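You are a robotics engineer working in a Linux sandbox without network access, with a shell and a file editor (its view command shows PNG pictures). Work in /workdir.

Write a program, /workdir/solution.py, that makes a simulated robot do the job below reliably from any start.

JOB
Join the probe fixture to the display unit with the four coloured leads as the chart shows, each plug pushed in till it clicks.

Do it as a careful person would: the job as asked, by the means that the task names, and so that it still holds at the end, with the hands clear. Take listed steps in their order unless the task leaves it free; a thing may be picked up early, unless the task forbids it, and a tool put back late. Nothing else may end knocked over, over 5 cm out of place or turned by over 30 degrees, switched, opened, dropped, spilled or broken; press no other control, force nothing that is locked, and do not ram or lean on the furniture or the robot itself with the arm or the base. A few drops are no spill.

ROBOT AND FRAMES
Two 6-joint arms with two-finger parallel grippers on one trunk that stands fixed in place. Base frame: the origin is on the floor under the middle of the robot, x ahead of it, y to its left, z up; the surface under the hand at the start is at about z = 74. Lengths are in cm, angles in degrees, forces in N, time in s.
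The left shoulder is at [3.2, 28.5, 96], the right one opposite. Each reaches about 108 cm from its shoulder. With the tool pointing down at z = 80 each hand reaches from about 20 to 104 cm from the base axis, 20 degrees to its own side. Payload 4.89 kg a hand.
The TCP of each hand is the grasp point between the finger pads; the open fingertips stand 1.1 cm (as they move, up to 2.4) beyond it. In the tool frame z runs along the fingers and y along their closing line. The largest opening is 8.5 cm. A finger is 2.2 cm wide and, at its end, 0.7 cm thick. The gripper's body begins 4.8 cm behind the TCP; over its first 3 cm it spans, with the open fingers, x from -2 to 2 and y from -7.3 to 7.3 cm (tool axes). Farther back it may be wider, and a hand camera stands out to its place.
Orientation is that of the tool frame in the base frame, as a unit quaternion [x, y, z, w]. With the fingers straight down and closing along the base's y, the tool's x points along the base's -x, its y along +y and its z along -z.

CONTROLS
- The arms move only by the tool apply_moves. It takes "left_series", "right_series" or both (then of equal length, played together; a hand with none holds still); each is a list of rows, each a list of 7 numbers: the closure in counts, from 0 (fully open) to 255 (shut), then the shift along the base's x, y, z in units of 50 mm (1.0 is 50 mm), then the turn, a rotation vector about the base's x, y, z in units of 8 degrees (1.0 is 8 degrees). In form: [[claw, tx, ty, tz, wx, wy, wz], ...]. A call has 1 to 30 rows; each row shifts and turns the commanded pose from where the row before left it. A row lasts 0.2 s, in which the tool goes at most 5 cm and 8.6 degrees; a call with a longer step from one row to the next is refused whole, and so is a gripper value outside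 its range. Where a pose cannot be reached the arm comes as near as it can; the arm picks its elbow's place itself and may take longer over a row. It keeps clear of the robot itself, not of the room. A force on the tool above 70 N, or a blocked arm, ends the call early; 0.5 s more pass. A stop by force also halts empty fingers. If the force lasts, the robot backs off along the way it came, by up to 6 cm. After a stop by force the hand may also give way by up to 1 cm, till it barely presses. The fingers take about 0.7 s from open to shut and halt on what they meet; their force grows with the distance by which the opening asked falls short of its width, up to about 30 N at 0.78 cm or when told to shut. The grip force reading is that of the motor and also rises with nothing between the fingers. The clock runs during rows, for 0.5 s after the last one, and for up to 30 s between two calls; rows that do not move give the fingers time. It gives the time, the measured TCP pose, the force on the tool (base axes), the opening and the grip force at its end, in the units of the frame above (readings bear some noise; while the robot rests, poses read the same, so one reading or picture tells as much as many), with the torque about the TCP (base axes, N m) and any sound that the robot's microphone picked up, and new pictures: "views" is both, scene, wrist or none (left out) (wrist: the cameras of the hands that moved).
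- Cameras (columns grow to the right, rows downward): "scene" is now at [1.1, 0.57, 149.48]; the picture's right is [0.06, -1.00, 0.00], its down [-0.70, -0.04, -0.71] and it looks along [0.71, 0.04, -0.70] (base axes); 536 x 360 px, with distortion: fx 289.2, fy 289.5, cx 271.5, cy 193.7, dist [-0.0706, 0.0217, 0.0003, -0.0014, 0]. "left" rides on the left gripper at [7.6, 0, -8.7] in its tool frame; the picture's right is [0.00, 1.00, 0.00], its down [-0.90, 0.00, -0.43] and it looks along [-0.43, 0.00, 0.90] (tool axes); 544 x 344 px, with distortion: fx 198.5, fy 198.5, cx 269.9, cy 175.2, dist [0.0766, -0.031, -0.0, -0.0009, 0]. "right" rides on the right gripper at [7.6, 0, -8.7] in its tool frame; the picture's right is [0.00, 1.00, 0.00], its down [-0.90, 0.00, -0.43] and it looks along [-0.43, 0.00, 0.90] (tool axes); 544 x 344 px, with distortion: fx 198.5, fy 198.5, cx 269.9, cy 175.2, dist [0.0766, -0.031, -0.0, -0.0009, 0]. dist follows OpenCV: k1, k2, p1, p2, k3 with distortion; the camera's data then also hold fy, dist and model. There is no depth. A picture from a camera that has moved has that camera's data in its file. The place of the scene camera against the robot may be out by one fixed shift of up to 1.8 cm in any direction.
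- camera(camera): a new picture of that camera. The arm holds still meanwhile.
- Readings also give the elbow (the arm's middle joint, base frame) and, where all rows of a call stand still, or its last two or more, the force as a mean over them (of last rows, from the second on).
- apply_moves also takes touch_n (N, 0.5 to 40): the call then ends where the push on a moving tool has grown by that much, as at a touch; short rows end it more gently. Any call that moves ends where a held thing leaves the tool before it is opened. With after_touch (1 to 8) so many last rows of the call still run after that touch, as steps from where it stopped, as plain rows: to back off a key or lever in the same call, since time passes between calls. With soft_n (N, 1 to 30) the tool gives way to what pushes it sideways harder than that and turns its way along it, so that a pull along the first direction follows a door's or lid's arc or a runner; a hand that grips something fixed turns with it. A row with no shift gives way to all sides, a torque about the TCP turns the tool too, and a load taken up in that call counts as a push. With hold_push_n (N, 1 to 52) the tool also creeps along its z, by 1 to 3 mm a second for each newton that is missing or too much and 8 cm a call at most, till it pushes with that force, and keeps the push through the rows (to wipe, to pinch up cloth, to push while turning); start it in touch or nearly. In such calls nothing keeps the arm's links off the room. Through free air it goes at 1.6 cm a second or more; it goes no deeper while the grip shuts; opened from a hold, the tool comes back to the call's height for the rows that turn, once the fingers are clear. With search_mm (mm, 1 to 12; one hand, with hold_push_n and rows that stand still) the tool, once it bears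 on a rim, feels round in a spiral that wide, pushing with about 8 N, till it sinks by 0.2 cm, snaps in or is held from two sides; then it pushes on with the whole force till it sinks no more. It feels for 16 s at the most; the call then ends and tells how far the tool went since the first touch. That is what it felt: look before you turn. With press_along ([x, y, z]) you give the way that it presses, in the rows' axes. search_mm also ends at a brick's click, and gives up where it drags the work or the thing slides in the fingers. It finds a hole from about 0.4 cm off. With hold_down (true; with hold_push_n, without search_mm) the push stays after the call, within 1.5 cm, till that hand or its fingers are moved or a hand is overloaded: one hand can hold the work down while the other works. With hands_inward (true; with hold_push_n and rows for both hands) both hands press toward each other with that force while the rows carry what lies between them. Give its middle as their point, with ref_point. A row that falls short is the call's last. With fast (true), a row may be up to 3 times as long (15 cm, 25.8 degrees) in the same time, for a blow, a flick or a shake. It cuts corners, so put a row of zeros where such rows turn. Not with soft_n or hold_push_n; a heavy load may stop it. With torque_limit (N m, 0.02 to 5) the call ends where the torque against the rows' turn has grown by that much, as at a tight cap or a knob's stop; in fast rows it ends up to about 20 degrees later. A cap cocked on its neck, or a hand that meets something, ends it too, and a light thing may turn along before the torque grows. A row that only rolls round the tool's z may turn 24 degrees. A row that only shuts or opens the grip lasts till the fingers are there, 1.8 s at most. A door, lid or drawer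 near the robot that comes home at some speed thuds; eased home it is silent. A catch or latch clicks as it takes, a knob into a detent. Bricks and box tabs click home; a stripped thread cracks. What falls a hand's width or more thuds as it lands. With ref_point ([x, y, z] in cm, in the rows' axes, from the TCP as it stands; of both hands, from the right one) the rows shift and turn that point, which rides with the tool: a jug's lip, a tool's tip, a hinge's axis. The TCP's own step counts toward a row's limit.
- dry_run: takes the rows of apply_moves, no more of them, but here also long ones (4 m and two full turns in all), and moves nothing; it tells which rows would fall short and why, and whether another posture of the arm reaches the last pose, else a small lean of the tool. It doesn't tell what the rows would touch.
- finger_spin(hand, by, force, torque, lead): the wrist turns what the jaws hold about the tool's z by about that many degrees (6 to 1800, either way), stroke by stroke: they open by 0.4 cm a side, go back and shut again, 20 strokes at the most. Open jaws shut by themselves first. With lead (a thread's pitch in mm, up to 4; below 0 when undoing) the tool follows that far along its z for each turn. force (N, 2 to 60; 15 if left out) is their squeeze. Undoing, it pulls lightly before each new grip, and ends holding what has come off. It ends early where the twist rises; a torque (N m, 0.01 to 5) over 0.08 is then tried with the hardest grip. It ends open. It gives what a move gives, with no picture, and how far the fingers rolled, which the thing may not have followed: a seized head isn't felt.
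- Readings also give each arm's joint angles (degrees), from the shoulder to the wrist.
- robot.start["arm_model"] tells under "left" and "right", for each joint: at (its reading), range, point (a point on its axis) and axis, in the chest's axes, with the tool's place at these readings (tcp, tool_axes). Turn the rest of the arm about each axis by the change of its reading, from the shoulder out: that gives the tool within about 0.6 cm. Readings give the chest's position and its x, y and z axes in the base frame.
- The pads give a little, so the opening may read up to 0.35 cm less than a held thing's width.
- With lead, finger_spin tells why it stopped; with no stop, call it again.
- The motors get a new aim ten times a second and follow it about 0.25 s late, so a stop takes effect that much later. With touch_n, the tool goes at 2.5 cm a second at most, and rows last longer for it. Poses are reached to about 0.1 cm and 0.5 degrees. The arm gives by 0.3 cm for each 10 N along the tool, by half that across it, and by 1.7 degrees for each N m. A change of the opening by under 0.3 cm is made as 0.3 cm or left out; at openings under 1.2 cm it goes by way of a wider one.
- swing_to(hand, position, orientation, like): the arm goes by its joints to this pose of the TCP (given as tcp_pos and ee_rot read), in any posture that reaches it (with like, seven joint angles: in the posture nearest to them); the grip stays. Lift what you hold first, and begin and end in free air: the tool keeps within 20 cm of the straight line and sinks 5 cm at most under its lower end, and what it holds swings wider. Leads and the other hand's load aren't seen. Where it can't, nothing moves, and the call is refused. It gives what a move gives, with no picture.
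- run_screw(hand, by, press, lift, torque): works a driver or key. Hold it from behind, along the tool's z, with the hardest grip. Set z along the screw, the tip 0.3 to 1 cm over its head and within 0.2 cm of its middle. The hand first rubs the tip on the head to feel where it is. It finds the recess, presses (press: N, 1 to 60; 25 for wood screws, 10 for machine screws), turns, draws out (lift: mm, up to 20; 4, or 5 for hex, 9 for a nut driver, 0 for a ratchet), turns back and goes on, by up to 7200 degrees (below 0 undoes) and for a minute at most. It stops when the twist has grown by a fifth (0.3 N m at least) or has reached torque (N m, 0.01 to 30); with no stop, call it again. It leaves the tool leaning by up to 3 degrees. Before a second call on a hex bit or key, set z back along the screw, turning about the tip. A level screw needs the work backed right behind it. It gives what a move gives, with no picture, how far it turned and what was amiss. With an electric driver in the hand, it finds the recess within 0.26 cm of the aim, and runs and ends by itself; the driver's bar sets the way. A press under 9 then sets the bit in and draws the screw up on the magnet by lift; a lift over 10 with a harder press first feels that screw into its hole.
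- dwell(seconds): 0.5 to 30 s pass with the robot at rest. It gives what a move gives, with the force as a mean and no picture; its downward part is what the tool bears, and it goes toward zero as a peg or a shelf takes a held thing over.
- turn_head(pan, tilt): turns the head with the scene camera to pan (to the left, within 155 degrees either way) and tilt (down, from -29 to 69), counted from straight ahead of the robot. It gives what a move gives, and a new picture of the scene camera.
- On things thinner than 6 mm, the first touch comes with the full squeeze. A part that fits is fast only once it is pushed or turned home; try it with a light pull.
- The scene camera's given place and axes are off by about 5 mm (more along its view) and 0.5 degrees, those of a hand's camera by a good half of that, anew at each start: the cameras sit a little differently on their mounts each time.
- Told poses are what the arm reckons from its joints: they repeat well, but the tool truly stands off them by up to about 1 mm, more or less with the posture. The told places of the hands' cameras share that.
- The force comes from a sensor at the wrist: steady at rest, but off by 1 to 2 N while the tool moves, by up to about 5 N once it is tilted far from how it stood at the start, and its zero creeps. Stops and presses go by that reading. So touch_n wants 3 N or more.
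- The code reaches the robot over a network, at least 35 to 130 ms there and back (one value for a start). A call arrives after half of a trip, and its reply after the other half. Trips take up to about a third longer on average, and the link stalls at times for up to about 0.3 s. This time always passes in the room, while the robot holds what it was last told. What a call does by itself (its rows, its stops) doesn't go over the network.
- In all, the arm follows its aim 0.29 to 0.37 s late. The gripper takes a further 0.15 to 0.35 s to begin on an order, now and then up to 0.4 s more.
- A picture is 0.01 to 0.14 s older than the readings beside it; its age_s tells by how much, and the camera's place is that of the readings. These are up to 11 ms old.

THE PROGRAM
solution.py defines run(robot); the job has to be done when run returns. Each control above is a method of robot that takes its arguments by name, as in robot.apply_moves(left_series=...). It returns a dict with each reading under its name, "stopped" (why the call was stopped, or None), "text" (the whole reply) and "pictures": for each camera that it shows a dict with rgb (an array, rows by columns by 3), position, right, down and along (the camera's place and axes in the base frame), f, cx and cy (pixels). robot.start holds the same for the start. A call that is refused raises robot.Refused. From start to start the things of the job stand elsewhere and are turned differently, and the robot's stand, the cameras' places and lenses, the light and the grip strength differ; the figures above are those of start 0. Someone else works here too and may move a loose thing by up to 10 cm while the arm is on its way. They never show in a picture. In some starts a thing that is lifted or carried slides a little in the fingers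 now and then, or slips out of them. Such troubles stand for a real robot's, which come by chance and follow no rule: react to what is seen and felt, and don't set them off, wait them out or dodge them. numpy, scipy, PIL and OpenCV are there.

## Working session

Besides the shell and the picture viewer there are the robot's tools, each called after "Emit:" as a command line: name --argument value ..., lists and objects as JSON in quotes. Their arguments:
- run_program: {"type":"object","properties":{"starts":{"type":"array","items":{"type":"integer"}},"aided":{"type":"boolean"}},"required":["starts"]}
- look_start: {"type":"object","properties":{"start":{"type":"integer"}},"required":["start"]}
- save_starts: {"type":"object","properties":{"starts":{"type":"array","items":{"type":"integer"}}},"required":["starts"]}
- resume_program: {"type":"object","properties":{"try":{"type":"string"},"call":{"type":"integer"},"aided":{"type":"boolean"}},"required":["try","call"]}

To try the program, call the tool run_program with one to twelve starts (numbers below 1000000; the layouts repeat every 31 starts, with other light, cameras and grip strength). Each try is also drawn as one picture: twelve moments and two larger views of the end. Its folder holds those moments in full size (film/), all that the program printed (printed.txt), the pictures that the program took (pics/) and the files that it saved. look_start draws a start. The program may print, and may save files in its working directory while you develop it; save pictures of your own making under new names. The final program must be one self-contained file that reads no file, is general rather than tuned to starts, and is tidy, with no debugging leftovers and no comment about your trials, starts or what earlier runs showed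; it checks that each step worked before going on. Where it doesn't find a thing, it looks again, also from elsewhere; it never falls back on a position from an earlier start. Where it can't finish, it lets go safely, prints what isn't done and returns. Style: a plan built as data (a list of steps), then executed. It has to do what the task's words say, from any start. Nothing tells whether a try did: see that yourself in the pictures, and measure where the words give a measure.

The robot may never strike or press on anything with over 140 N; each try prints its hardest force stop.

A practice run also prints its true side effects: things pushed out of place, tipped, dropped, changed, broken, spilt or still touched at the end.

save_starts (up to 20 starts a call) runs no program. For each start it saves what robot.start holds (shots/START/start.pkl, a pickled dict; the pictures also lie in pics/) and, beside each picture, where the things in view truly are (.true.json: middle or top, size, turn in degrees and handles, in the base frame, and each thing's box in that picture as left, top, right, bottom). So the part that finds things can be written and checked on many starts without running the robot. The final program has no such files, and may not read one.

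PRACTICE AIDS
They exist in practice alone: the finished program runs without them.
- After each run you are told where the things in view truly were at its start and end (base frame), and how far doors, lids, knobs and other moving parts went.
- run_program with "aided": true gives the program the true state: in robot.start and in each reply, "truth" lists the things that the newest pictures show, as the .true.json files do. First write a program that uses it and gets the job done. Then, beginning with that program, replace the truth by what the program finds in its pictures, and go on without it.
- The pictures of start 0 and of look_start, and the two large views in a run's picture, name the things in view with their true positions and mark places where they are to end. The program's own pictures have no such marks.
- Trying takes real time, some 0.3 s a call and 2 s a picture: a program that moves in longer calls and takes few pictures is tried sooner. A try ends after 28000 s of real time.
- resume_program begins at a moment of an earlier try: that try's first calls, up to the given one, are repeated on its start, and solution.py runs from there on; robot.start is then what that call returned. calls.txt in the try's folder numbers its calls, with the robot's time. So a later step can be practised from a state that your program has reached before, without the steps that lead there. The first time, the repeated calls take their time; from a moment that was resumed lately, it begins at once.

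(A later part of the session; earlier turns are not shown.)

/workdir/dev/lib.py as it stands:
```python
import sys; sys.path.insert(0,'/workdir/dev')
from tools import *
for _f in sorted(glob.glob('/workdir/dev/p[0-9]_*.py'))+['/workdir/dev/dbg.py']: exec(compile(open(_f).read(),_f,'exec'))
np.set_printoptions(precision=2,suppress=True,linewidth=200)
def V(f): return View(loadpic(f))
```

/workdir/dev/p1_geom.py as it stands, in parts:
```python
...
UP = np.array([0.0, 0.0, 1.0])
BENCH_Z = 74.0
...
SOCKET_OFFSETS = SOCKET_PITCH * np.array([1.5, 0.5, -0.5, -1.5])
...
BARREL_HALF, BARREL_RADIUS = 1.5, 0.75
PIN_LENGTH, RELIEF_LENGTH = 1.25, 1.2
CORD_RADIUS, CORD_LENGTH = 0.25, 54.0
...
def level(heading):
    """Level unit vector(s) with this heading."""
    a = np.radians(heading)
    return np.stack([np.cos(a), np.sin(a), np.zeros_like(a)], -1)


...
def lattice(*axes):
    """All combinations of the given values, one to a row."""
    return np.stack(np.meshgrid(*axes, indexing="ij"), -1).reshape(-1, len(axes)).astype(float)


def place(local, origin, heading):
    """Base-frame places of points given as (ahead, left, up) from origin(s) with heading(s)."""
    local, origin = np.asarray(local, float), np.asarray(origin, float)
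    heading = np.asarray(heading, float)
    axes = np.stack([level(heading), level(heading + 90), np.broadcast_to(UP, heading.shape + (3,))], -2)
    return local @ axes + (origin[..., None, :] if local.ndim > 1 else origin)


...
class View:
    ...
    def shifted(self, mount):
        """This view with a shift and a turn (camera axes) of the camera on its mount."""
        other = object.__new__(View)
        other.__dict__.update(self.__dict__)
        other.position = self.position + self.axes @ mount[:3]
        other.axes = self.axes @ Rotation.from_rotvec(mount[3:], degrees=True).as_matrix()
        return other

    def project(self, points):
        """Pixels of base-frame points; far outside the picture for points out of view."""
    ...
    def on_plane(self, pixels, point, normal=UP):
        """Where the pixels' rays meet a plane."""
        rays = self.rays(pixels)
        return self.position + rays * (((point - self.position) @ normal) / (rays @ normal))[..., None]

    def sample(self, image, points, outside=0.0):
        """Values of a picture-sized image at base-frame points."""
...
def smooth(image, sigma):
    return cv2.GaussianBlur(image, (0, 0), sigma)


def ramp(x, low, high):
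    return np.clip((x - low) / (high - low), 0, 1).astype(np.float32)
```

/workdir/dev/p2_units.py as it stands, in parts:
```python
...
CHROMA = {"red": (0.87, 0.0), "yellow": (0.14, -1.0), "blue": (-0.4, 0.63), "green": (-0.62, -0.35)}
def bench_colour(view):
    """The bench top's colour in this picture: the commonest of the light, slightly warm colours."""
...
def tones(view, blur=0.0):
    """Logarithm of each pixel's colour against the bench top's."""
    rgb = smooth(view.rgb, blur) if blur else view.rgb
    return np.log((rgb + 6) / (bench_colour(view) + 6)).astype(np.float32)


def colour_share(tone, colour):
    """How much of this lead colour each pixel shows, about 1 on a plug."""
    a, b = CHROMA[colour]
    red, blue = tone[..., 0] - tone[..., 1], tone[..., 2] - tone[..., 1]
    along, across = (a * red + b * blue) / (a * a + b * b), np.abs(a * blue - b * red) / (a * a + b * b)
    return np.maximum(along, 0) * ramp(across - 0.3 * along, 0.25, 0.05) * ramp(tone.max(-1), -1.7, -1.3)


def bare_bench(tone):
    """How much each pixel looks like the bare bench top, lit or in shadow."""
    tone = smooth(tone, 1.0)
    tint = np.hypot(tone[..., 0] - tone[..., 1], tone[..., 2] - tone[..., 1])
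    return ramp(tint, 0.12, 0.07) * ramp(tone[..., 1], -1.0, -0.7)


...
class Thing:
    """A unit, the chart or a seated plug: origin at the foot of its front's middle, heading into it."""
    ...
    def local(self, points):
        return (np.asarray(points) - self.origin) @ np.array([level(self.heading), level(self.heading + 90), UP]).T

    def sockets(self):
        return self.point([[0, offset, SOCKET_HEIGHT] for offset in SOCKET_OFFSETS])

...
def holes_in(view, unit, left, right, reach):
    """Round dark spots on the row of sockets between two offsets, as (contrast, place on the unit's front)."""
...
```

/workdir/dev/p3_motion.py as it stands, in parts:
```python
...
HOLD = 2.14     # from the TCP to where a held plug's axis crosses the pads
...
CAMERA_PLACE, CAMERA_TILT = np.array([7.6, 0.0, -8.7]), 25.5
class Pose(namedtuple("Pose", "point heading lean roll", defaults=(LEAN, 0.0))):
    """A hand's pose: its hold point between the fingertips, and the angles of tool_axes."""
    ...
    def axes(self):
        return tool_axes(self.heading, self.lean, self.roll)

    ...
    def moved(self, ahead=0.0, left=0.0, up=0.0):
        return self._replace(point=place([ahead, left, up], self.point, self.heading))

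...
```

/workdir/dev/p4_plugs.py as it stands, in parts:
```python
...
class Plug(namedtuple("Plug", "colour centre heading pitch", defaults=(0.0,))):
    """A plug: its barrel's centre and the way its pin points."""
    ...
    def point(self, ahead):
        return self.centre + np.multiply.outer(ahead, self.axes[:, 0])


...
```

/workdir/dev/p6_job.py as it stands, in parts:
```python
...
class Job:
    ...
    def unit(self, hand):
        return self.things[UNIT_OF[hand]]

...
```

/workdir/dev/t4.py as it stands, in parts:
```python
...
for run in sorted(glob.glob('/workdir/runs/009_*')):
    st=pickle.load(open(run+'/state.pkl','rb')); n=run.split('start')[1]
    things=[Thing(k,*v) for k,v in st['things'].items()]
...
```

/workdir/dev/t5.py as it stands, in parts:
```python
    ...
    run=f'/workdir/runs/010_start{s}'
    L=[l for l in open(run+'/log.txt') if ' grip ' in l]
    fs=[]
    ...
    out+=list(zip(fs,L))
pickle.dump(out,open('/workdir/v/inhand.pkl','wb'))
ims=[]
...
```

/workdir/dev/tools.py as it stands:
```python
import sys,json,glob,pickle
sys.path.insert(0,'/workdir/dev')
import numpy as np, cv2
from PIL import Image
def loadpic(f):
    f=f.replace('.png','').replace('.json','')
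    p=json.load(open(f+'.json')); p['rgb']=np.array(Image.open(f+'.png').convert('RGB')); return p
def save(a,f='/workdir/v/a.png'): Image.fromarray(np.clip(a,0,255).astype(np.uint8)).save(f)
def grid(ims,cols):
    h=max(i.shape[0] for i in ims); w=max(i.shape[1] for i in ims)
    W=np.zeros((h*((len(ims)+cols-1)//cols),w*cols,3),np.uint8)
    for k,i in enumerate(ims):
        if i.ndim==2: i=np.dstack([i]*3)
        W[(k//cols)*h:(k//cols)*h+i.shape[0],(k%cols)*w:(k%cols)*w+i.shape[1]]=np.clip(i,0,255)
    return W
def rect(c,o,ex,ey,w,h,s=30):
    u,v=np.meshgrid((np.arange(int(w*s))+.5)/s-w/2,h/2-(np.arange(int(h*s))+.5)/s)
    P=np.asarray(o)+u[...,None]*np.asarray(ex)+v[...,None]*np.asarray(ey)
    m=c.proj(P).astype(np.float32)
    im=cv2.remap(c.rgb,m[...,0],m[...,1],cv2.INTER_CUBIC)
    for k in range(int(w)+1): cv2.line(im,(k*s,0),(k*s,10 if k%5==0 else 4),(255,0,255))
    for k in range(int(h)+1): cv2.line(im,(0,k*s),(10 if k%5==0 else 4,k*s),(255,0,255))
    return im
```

View /workdir/v/a.png

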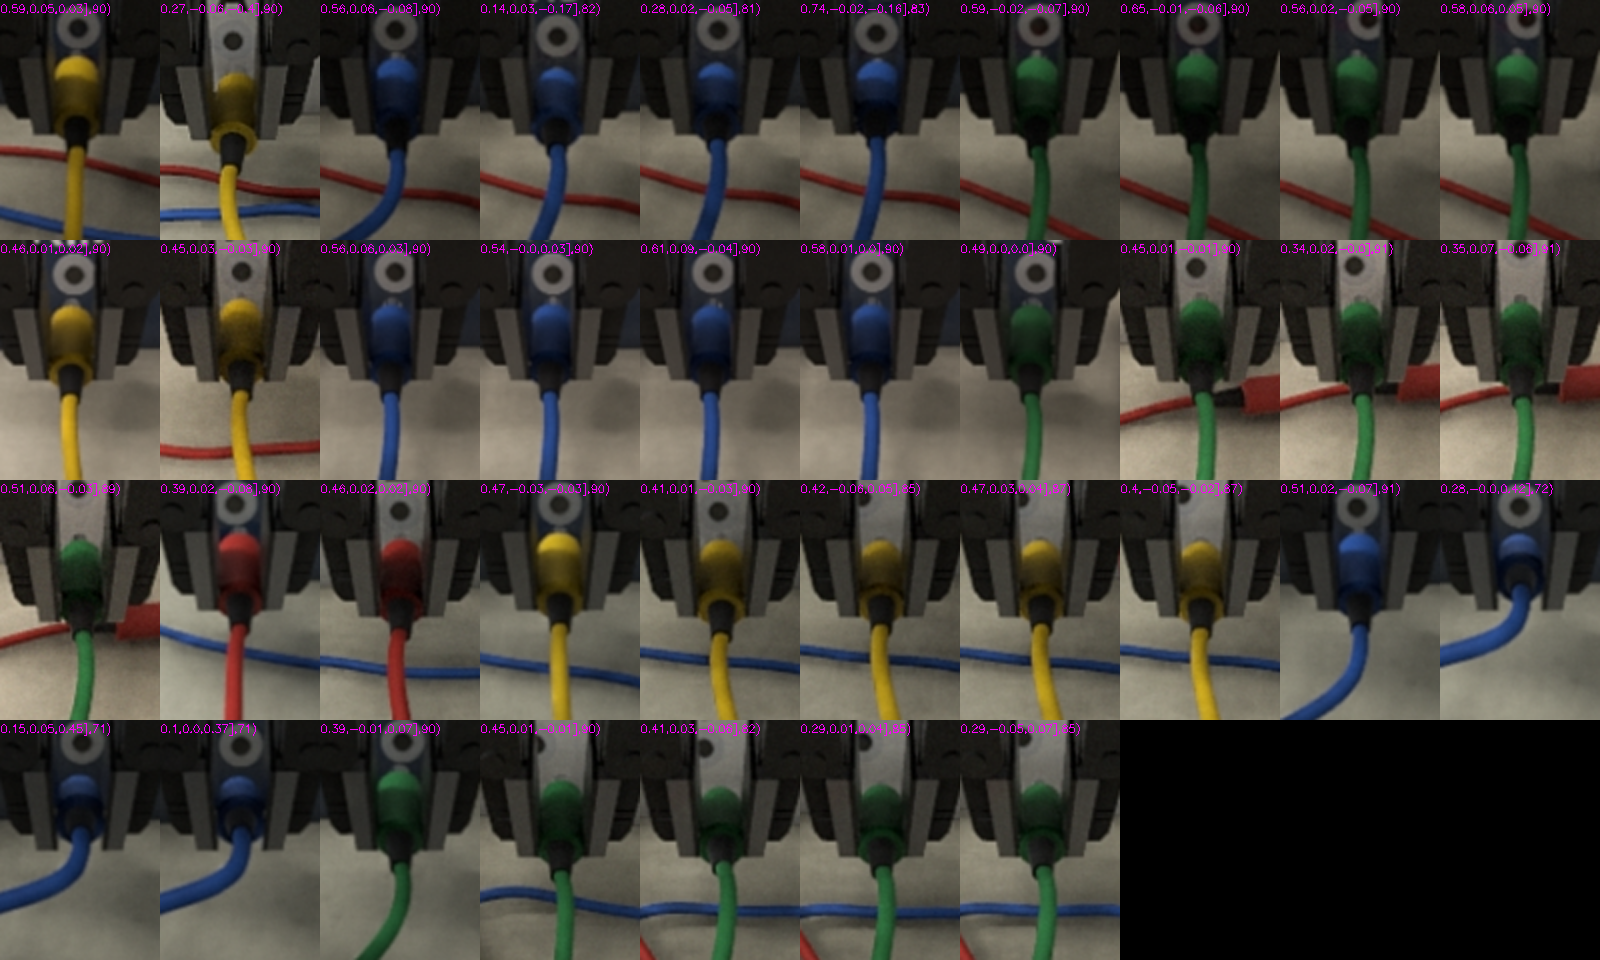

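```bash
cd /workdir; cat > dev/p4b.py <<'E'


def vividness(view, colour):
    """How bright and pure a lead's colour is at each pixel, which tells it from dark things of the same hue."""
    a, b = CHROMA[colour]
    tint = np.exp([a, 0, b])
    tint -= tint.mean()
    return np.maximum((view.rgb / bench_colour(view)) @ (tint / np.linalg.norm(tint)), 0).astype(np.float32)


def fit_held_plug(view, guess):
    """A held plug's place, from its barrel's front edge and the point where its cord begins; None if unseen."""
    marks = np.array([[BARREL_HALF - 0.05, 0, BARREL_RADIUS - 0.05], [-BARREL_HALF - RELIEF_LENGTH, 0, CORD_RADIUS]])
    step = 0.04
    ahead, left = np.arange(-6, 6, step), np.arange(-0.8, 0.81, step)
    strip = guess.centre + lattice(ahead, left, [0]).reshape(len(ahead), len(left), 3) @ guess.axes.T
    vivid = view.sample(vividness(view, guess.colour), strip)
    profile = smooth(vivid[:, np.abs(left) < 0.2].mean(1, keepdims=True), 0.06 / step).ravel()
    fall = -np.gradient(smooth(profile[:, None], 0.1 / step).ravel())
    expected = (view.on_plane(view.project(guess.centre + marks @ guess.axes.T), guess.centre, guess.axes[:, 2]) - guess.centre) @ guess.axes[:, 0]
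    seen = []
    for near in expected:
        score = fall * np.exp(-0.5 * ((ahead - near) / 1.5) ** 2) * (np.abs(ahead - near) < 2.2)
        edge = int(np.clip(np.argmax(score), 20, len(ahead) - 21))
        if profile[edge - 12:edge].max() - profile[edge:edge + 12].min() < 0.04:
            return None
        across = vivid[edge - 18:edge - 6].mean(0)
        weight = ramp(across / across.max(), 0.4, 0.7)
        seen.append(view.project(weight @ strip[edge] / weight.sum()))

    def varied(x):
        return guess._replace(centre=guess.centre + guess.axes @ x[:3], pitch=guess.pitch + x[3])

    def errors(x):
        plug = varied(x)
        return np.r_[(view.project(plug.centre + marks @ plug.axes.T) - seen).ravel() / 0.6, x / [0.25, 0.1, 0.13, 8.0]]

    fit = least_squares(errors, np.zeros(4))
    note("   held", fit.x, fit.cost)
    return varied(fit.x)
E
cat > dev/t6.py <<'E'
from lib import *
exec(open('/workdir/dev/p4b.py').read())
import re
note=lambda *a:None
def pose_of(v):
    ca=np.array([[0,1,0],[-np.cos(np.radians(25.5)),0,-np.sin(np.radians(25.5))],[-np.sin(np.radians(25.5)),0,np.cos(np.radians(25.5))]]).T
    R=v.axes@ca.T; tcp=v.position-R@CAMERA_PLACE
    h,r,l=Rotation.from_matrix(R@np.diag([-1.,1,-1])).as_euler('ZXY',degrees=True)
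    return Pose(tcp+HOLD*R[:,2],h,-l,r)
E_=[]
for f,l in pickle.load(open('/workdir/v/inhand.pkl','rb')):
    run=f.split('/pics')[0]; st=pickle.load(open(run+'/state.pkl','rb')); h='left' if 'left' in f else 'right'
    L=open(run+'/log.txt').read().split('\n'); c=L[L.index(l.rstrip('\n'))-1].split()[4]
    v=V(f); p=pose_of(v); v=v.shifted(st['mount'][h])
    T,tilt=eval(l.split('true')[1])
    g=Plug(c,p.moved(0.4).point,p.heading,p.lean-20); q=fit_held_plug(v,g)
    if q is None: print(c,'none'); continue
    o=np.array([level(p.heading),level(p.heading+90),UP])@(q.centre-p.point)
    tp=(tilt-90) ; tip=o[2]+2.75*np.sin(np.radians(q.pitch))
    print(f[-24:-4],c[0],o,'%.0f'%q.pitch,'| true',T,tilt,'err',o-T,'tip z %.2f true %.2f'%(tip,T[2]+2.75*np.sin(np.radians(tp))))
E
cd dev; python t6.py | cut -c1-140
```

```text
start3/pics/126_left y [0.5  0.02 0.05] 1 | true [0.59, 0.05, 0.03] 90 err [-0.09 -0.03  0.02] tip z 0.11 true 0.03
tart3/pics/137_right y [ 0.1   0.06 -0.11] 0 | true [0.27, -0.06, -0.4] 90 err [-0.17  0.12  0.29] tip z -0.10 true -0.40
start3/pics/166_left b [0.43 0.01 0.02] 2 | true [0.56, 0.06, -0.08] 90 err [-0.13 -0.05  0.1 ] tip z 0.11 true -0.08
start3/pics/249_left b [ 0.26 -0.01 -0.07] -6 | true [0.14, 0.03, -0.17] 82 err [ 0.12 -0.04  0.1 ] tip z -0.36 true -0.55
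start3/pics/319_left b [ 0.41 -0.   -0.01] -7 | true [0.28, 0.02, -0.05] 81 err [ 0.13 -0.02  0.04] tip z -0.33 true -0.48
start3/pics/350_left b [ 0.51 -0.    0.04] -6 | true [0.74, -0.02, -0.16] 83 err [-0.23  0.02  0.2 ] tip z -0.23 true -0.50
start3/pics/381_left g [0.45 0.02 0.07] 0 | true [0.59, -0.02, -0.07] 90 err [-0.14  0.04  0.14] tip z 0.08 true -0.07
start3/pics/449_left g [0.54 0.03 0.1 ] 1 | true [0.65, -0.01, -0.06] 90 err [-0.11  0.04  0.16] tip z 0.12 true -0.06
start3/pics/479_left g [0.45 0.01 0.08] 1 | true [0.56, 0.02, -0.05] 90 err [-0.11 -0.01  0.13] tip z 0.13 true -0.05
start3/pics/562_left g [0.51 0.03 0.1 ] 1 | true [0.58, 0.06, 0.05] 90 err [-0.07 -0.03  0.05] tip z 0.14 true 0.05
tart12/pics/125_left y [0.41 0.05 0.  ] 0 | true [0.46, 0.01, 0.02] 90 err [-0.05  0.04 -0.02] tip z 0.02 true 0.02
art12/pics/137_right y [0.62 0.09 0.09] 1 | true [0.45, 0.03, -0.03] 90 err [0.17 0.06 0.12] tip z 0.15 true -0.03
tart12/pics/166_left b [0.47 0.03 0.02] 1 | true [0.56, 0.06, 0.03] 90 err [-0.09 -0.03 -0.01] tip z 0.06 true 0.03
tart12/pics/247_left b [0.49 0.03 0.04] 1 | true [0.54, -0.0, 0.03] 90 err [-0.05  0.03  0.01] tip z 0.07 true 0.03
tart12/pics/318_left b [0.45 0.02 0.02] 1 | true [0.61, 0.09, -0.04] 90 err [-0.16 -0.07  0.06] tip z 0.05 true -0.04
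tart12/pics/389_left b [0.48 0.02 0.03] 1 | true [0.58, 0.01, 0.0] 90 err [-0.1   0.01  0.03] tip z 0.08 true 0.00
tart12/pics/457_left g [0.38 0.07 0.05] 0 | true [0.49, 0.0, 0.0] 90 err [-0.11  0.07  0.05] tip z 0.07 true 0.00
art12/pics/467_right g [ 0.59 -0.    0.09] 2 | true [0.45, 0.01, -0.01] 90 err [ 0.14 -0.01  0.1 ] tip z 0.17 true -0.01
art12/pics/526_right g [0.51 0.02 0.06] 2 | true [0.34, 0.02, -0.0] 91 err [0.17 0.   0.06] tip z 0.16 true 0.05
art12/pics/604_right g [0.48 0.02 0.05] 2 | true [0.35, 0.07, -0.06] 91 err [ 0.13 -0.05  0.11] tip z 0.16 true -0.01
art12/pics/620_right g [0.58 0.01 0.09] 1 | true [0.51, 0.06, -0.03] 89 err [ 0.07 -0.05  0.12] tip z 0.15 true -0.08
tart14/pics/072_left r [0.46 0.09 0.03] 1 | true [0.39, 0.02, -0.08] 90 err [0.07 0.07 0.11] tip z 0.10 true -0.08
art14/pics/084_right r [0.56 0.08 0.07] 1 | true [0.46, 0.02, 0.02] 90 err [0.1  0.06 0.05] tip z 0.12 true 0.02
tart14/pics/119_left y [0.46 0.07 0.03] 1 | true [0.47, -0.03, -0.03] 90 err [-0.01  0.1   0.06] tip z 0.09 true -0.03
art14/pics/130_right y [0.49 0.05 0.04] 2 | true [0.41, 0.01, -0.03] 90 err [0.08 0.04 0.07] tip z 0.14 true -0.03
art14/pics/220_right y [0.56 0.05 0.07] -3 | true [0.42, -0.06, 0.05] 85 err [0.14 0.11 0.02] tip z -0.06 true -0.19
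art14/pics/308_right y [0.57 0.05 0.07] -2 | true [0.47, 0.03, 0.04] 87 err [0.1  0.02 0.03] tip z -0.01 true -0.10
art14/pics/394_right y [0.5  0.05 0.04] -2 | true [0.4, -0.05, -0.02] 87 err [0.1  0.1  0.06] tip z -0.05 true -0.16
tart14/pics/487_left b [0.45 0.06 0.02] 3 | true [0.51, 0.02, -0.07] 91 err [-0.06  0.04  0.09] tip z 0.15 true -0.02
tart14/pics/568_left b [0.82 0.03 0.19] -15 | true [0.28, -0.0, 0.42] 72 err [ 0.54  0.03 -0.23] tip z -0.50 true -0.43
tart14/pics/595_left b [0.77 0.04 0.16] -15 | true [0.15, 0.05, 0.45] 71 err [ 0.62 -0.01 -0.29] tip z -0.53 true -0.45
tart14/pics/621_left b [0.74 0.02 0.15] -15 | true [0.1, 0.0, 0.37] 71 err [ 0.64  0.02 -0.22] tip z -0.57 true -0.53
tart14/pics/648_left g [0.51 0.02 0.06] 2 | true [0.39, -0.01, 0.07] 90 err [ 0.12  0.03 -0.01] tip z 0.16 true 0.07
art14/pics/658_right g [ 0.51 -0.01  0.05] 1 | true [0.45, 0.01, -0.01] 90 err [ 0.06 -0.02  0.06] tip z 0.09 true -0.01
art14/pics/740_right g [ 0.45 -0.02  0.02] -7 | true [0.41, 0.03, -0.06] 82 err [ 0.04 -0.05  0.08] tip z -0.30 true -0.44
art14/pics/823_right g [ 0.46 -0.02  0.03] -3 | true [0.29, 0.01, 0.04] 85 err [ 0.17 -0.03 -0.01] tip z -0.13 true -0.20
art14/pics/906_right g [ 0.48 -0.03  0.04] -3 | true [0.29, -0.05, 0.07] 85 err [ 0.19  0.02 -0.03] tip z -0.12 true -0.17
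```

```bash
cd /workdir; rm dev/p4b.py; cat >> dev/p4_plugs.py <<'E'


def vividness(view, colour):
    """How bright and pure a lead's colour is at each pixel, which tells it from dark things of the same hue."""
    a, b = CHROMA[colour]
    tint = np.exp([a, 0, b]) - np.exp([a, 0, b]).mean()
    return np.maximum((view.rgb / bench_colour(view)) @ (tint / np.linalg.norm(tint)), 0).astype(np.float32)


def fit_plug_ends(view, guess, doubts):
    """Fits a held or seated plug to its barrel's front edge and the start of its cord; None if they are not seen.

    The doubts say how far the guess may be off: ahead, left, up and in pitch.
    """
    back = -BARREL_HALF - RELIEF_LENGTH
    marks = np.array([[BARREL_HALF, 0, BARREL_RADIUS], [back, 0, CORD_RADIUS]])
    step, cells = 0.05, np.arange(-50, 51)
    around = lattice(step * cells, step * cells, [0]).reshape(len(cells), len(cells), 3)
    likely = np.exp(-0.5 * ((around[..., 0] / 1.5) ** 2 + (around[..., 1] / (doubts[1] + 0.3)) ** 2))
    likely[(np.abs(around) > 1.6).any(-1)] = 0
    image, seen = vividness(view, guess.colour), []
    for mark in marks:
        patch = guess.centre + (mark + around) @ guess.axes.T
        vivid = view.sample(image, patch)
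        fall = -np.gradient(cv2.GaussianBlur(vivid, (0, 0), sigmaX=0.2 / step, sigmaY=0.12 / step), axis=0)
        row, column = np.unravel_index(np.argmax(fall * likely), fall.shape)
        if fall[row, column] / step < 0.08:
            return None
        across = vivid[row - 12:row - 4].mean(0) * (np.abs(cells - cells[column]) * step < 1.1)
        weight = ramp(across / across.max(), 0.4, 0.7)
        column = weight @ np.arange(len(cells)) / weight.sum()
        row += np.argmax(fall[row - 4:row + 5, round(column)]) - 4
        seen.append(view.project(weight @ patch[row] / weight.sum()))

    def varied(x):
        return guess._replace(centre=guess.centre + guess.axes @ x[:3], pitch=guess.pitch + x[3])

    def errors(x):
        plug = varied(x)
        return np.r_[(view.project(plug.centre + marks @ plug.axes.T) - seen).ravel() / 0.7, x / doubts]

    fit = least_squares(errors, np.zeros(4))
    note("   ends", guess.colour, fit.x, fit.cost)
    return varied(fit.x) if fit.cost < 25 else None


def socket_marks(view, unit, colours):
    """Where each socket is seen to be, by its hole or by the plug of the given colour in it; NaN if unseen."""
    marks = np.full((len(colours), 3), np.nan)
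    for k, (offset, socket, colour) in enumerate(zip(SOCKET_OFFSETS, unit.sockets(), colours)):
        if colour:
            plug = fit_plug_ends(view, Plug(colour, socket - BARREL_HALF * level(unit.heading), unit.heading), (1.0, 0.8, 0.02, 3))
            marks[k] = plug.point(BARREL_HALF) if plug else np.nan
        elif holes := holes_in(view, unit, offset, offset, 1.4):
            marks[k] = view.on_plane(view.project(holes[0][1]), socket)
    return marks


def follow_unit(unit, marks):
    """The unit shifted and turned onto its socket marks, with each mark's error in its axes."""
    seen = ~np.isnan(marks[:, 0])

    def moved(x):
        return Thing(unit.name, unit.origin + [x[0], x[1], 0], unit.heading + x[2])

    fit = least_squares(lambda x: np.r_[(moved(x).sockets() - marks)[seen, :2].ravel() / 0.12, x / [1, 1, 3]],
                        np.zeros(3), loss="soft_l1")
    return moved(fit.x), moved(fit.x).local(marks) - unit.local(unit.sockets())


def open_bench(views, colour, points):
    """How surely the bench at these points is bare but for this colour's own lead."""
    maps = [np.maximum(bare_bench(tones(view)), cv2.dilate(ramp(colour_share(tones(view), colour), 0.1, 0.3), np.ones((5, 5))))
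            for view in views]
    return np.max([view.sample(image, points) for view, image in zip(views, maps)], 0)


def cord_stretches(view, plug):
    """Places and headings where the plug's cord lies clear on the bench, the nearest to the plug first."""
    tone = tones(view)
    share, bare = ramp(colour_share(tone, plug.colour), 0.15, 0.6), bare_bench(tone)
    steps = np.arange(-22, 22, 0.2)
    spots = np.r_[plug.centre[:2], BENCH_Z + CORD_RADIUS] + lattice(steps, steps, [0])
    spots = spots[(view.sample(share, spots) > 0.8) & (np.linalg.norm(spots - plug.centre, axis=1) > 4.5)]
    if not len(spots):
        return []
    headings = np.arange(-90, 90, 10.0)
    origins, headings = np.repeat(spots, len(headings), 0), np.tile(headings, len(spots))
    score = (view.sample(share, place(lattice([-1.5, -0.7, 0.7, 1.5], [0], [0]), origins, headings)).min(1)
             * view.sample(bare, place(lattice([-1.2, 0, 1.2], [-1.9, -1.3, 1.3, 1.9], [0]), origins, headings)).mean(1))
    good = np.flatnonzero(score > 0.7)
    good = good[np.argsort(np.linalg.norm(origins[good] - plug.centre, axis=1) - 10 * score[good])]
    return list(zip(origins[good], headings[good]))
E
sed -i 's/^exec(open.*p4b.*$//; s/fit_held_plug(v,g)/fit_plug_ends(v,g,(0.25,0.1,0.13,8))/' dev/t6.py; cd dev; python t6.py | cut -c1-140 | awk '{print $2,$(NF-9),$(NF-8),$(NF-7),$(NF-6),$(NF-5),$(NF-2),$NF}' | paste - - | column -t
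```

```text
bash: column: command not found
awk: cmd. line:1: (FILENAME=- FNR=1) fatal: attempt to access field -1
```

```bash
cd /workdir/dev; sed -i "s/^    print(f\[-24.*/    E_.append([*(o-T),q.pitch-tp,tip-T[2]-2.75*np.sin(np.radians(tp))])/" t6.py; echo "E_=np.array(E_); print(len(E_),E_.mean(0),E_.std(0)); print(E_[:,4])" >> t6.py; python t6.py | tail
```

```text
   ends blue [-0.13  0.3  -0.01  0.03] 29.51
blue none
   ends green [0.06 0.02 0.03 0.71] 1.59
   ends green [ 0.05 -0.01  0.03 -0.24] 0.52
   ends green [-0.01 -0.02 -0.01 -8.09] 4.03
   ends green [-0.   -0.02 -0.01 -4.92] 3.54
   ends green [ 0.03 -0.03  0.01 -4.08] 4.23
34 [-0.04  0.02  0.04 -0.16  0.03] [0.12 0.05 0.07 0.6  0.06]
[-0.03  0.2   0.07  0.1   0.03  0.17  0.04  0.08  0.04 -0.02 -0.07  0.09 -0.05 -0.04 -0.01 -0.03 -0.03  0.08  0.01  0.08  0.14  0.08 -0.01  0.02  0.07  0.03 -0.01  0.03  0.08 -0.01  0.03  0.05 -0.02
 -0.03]
```

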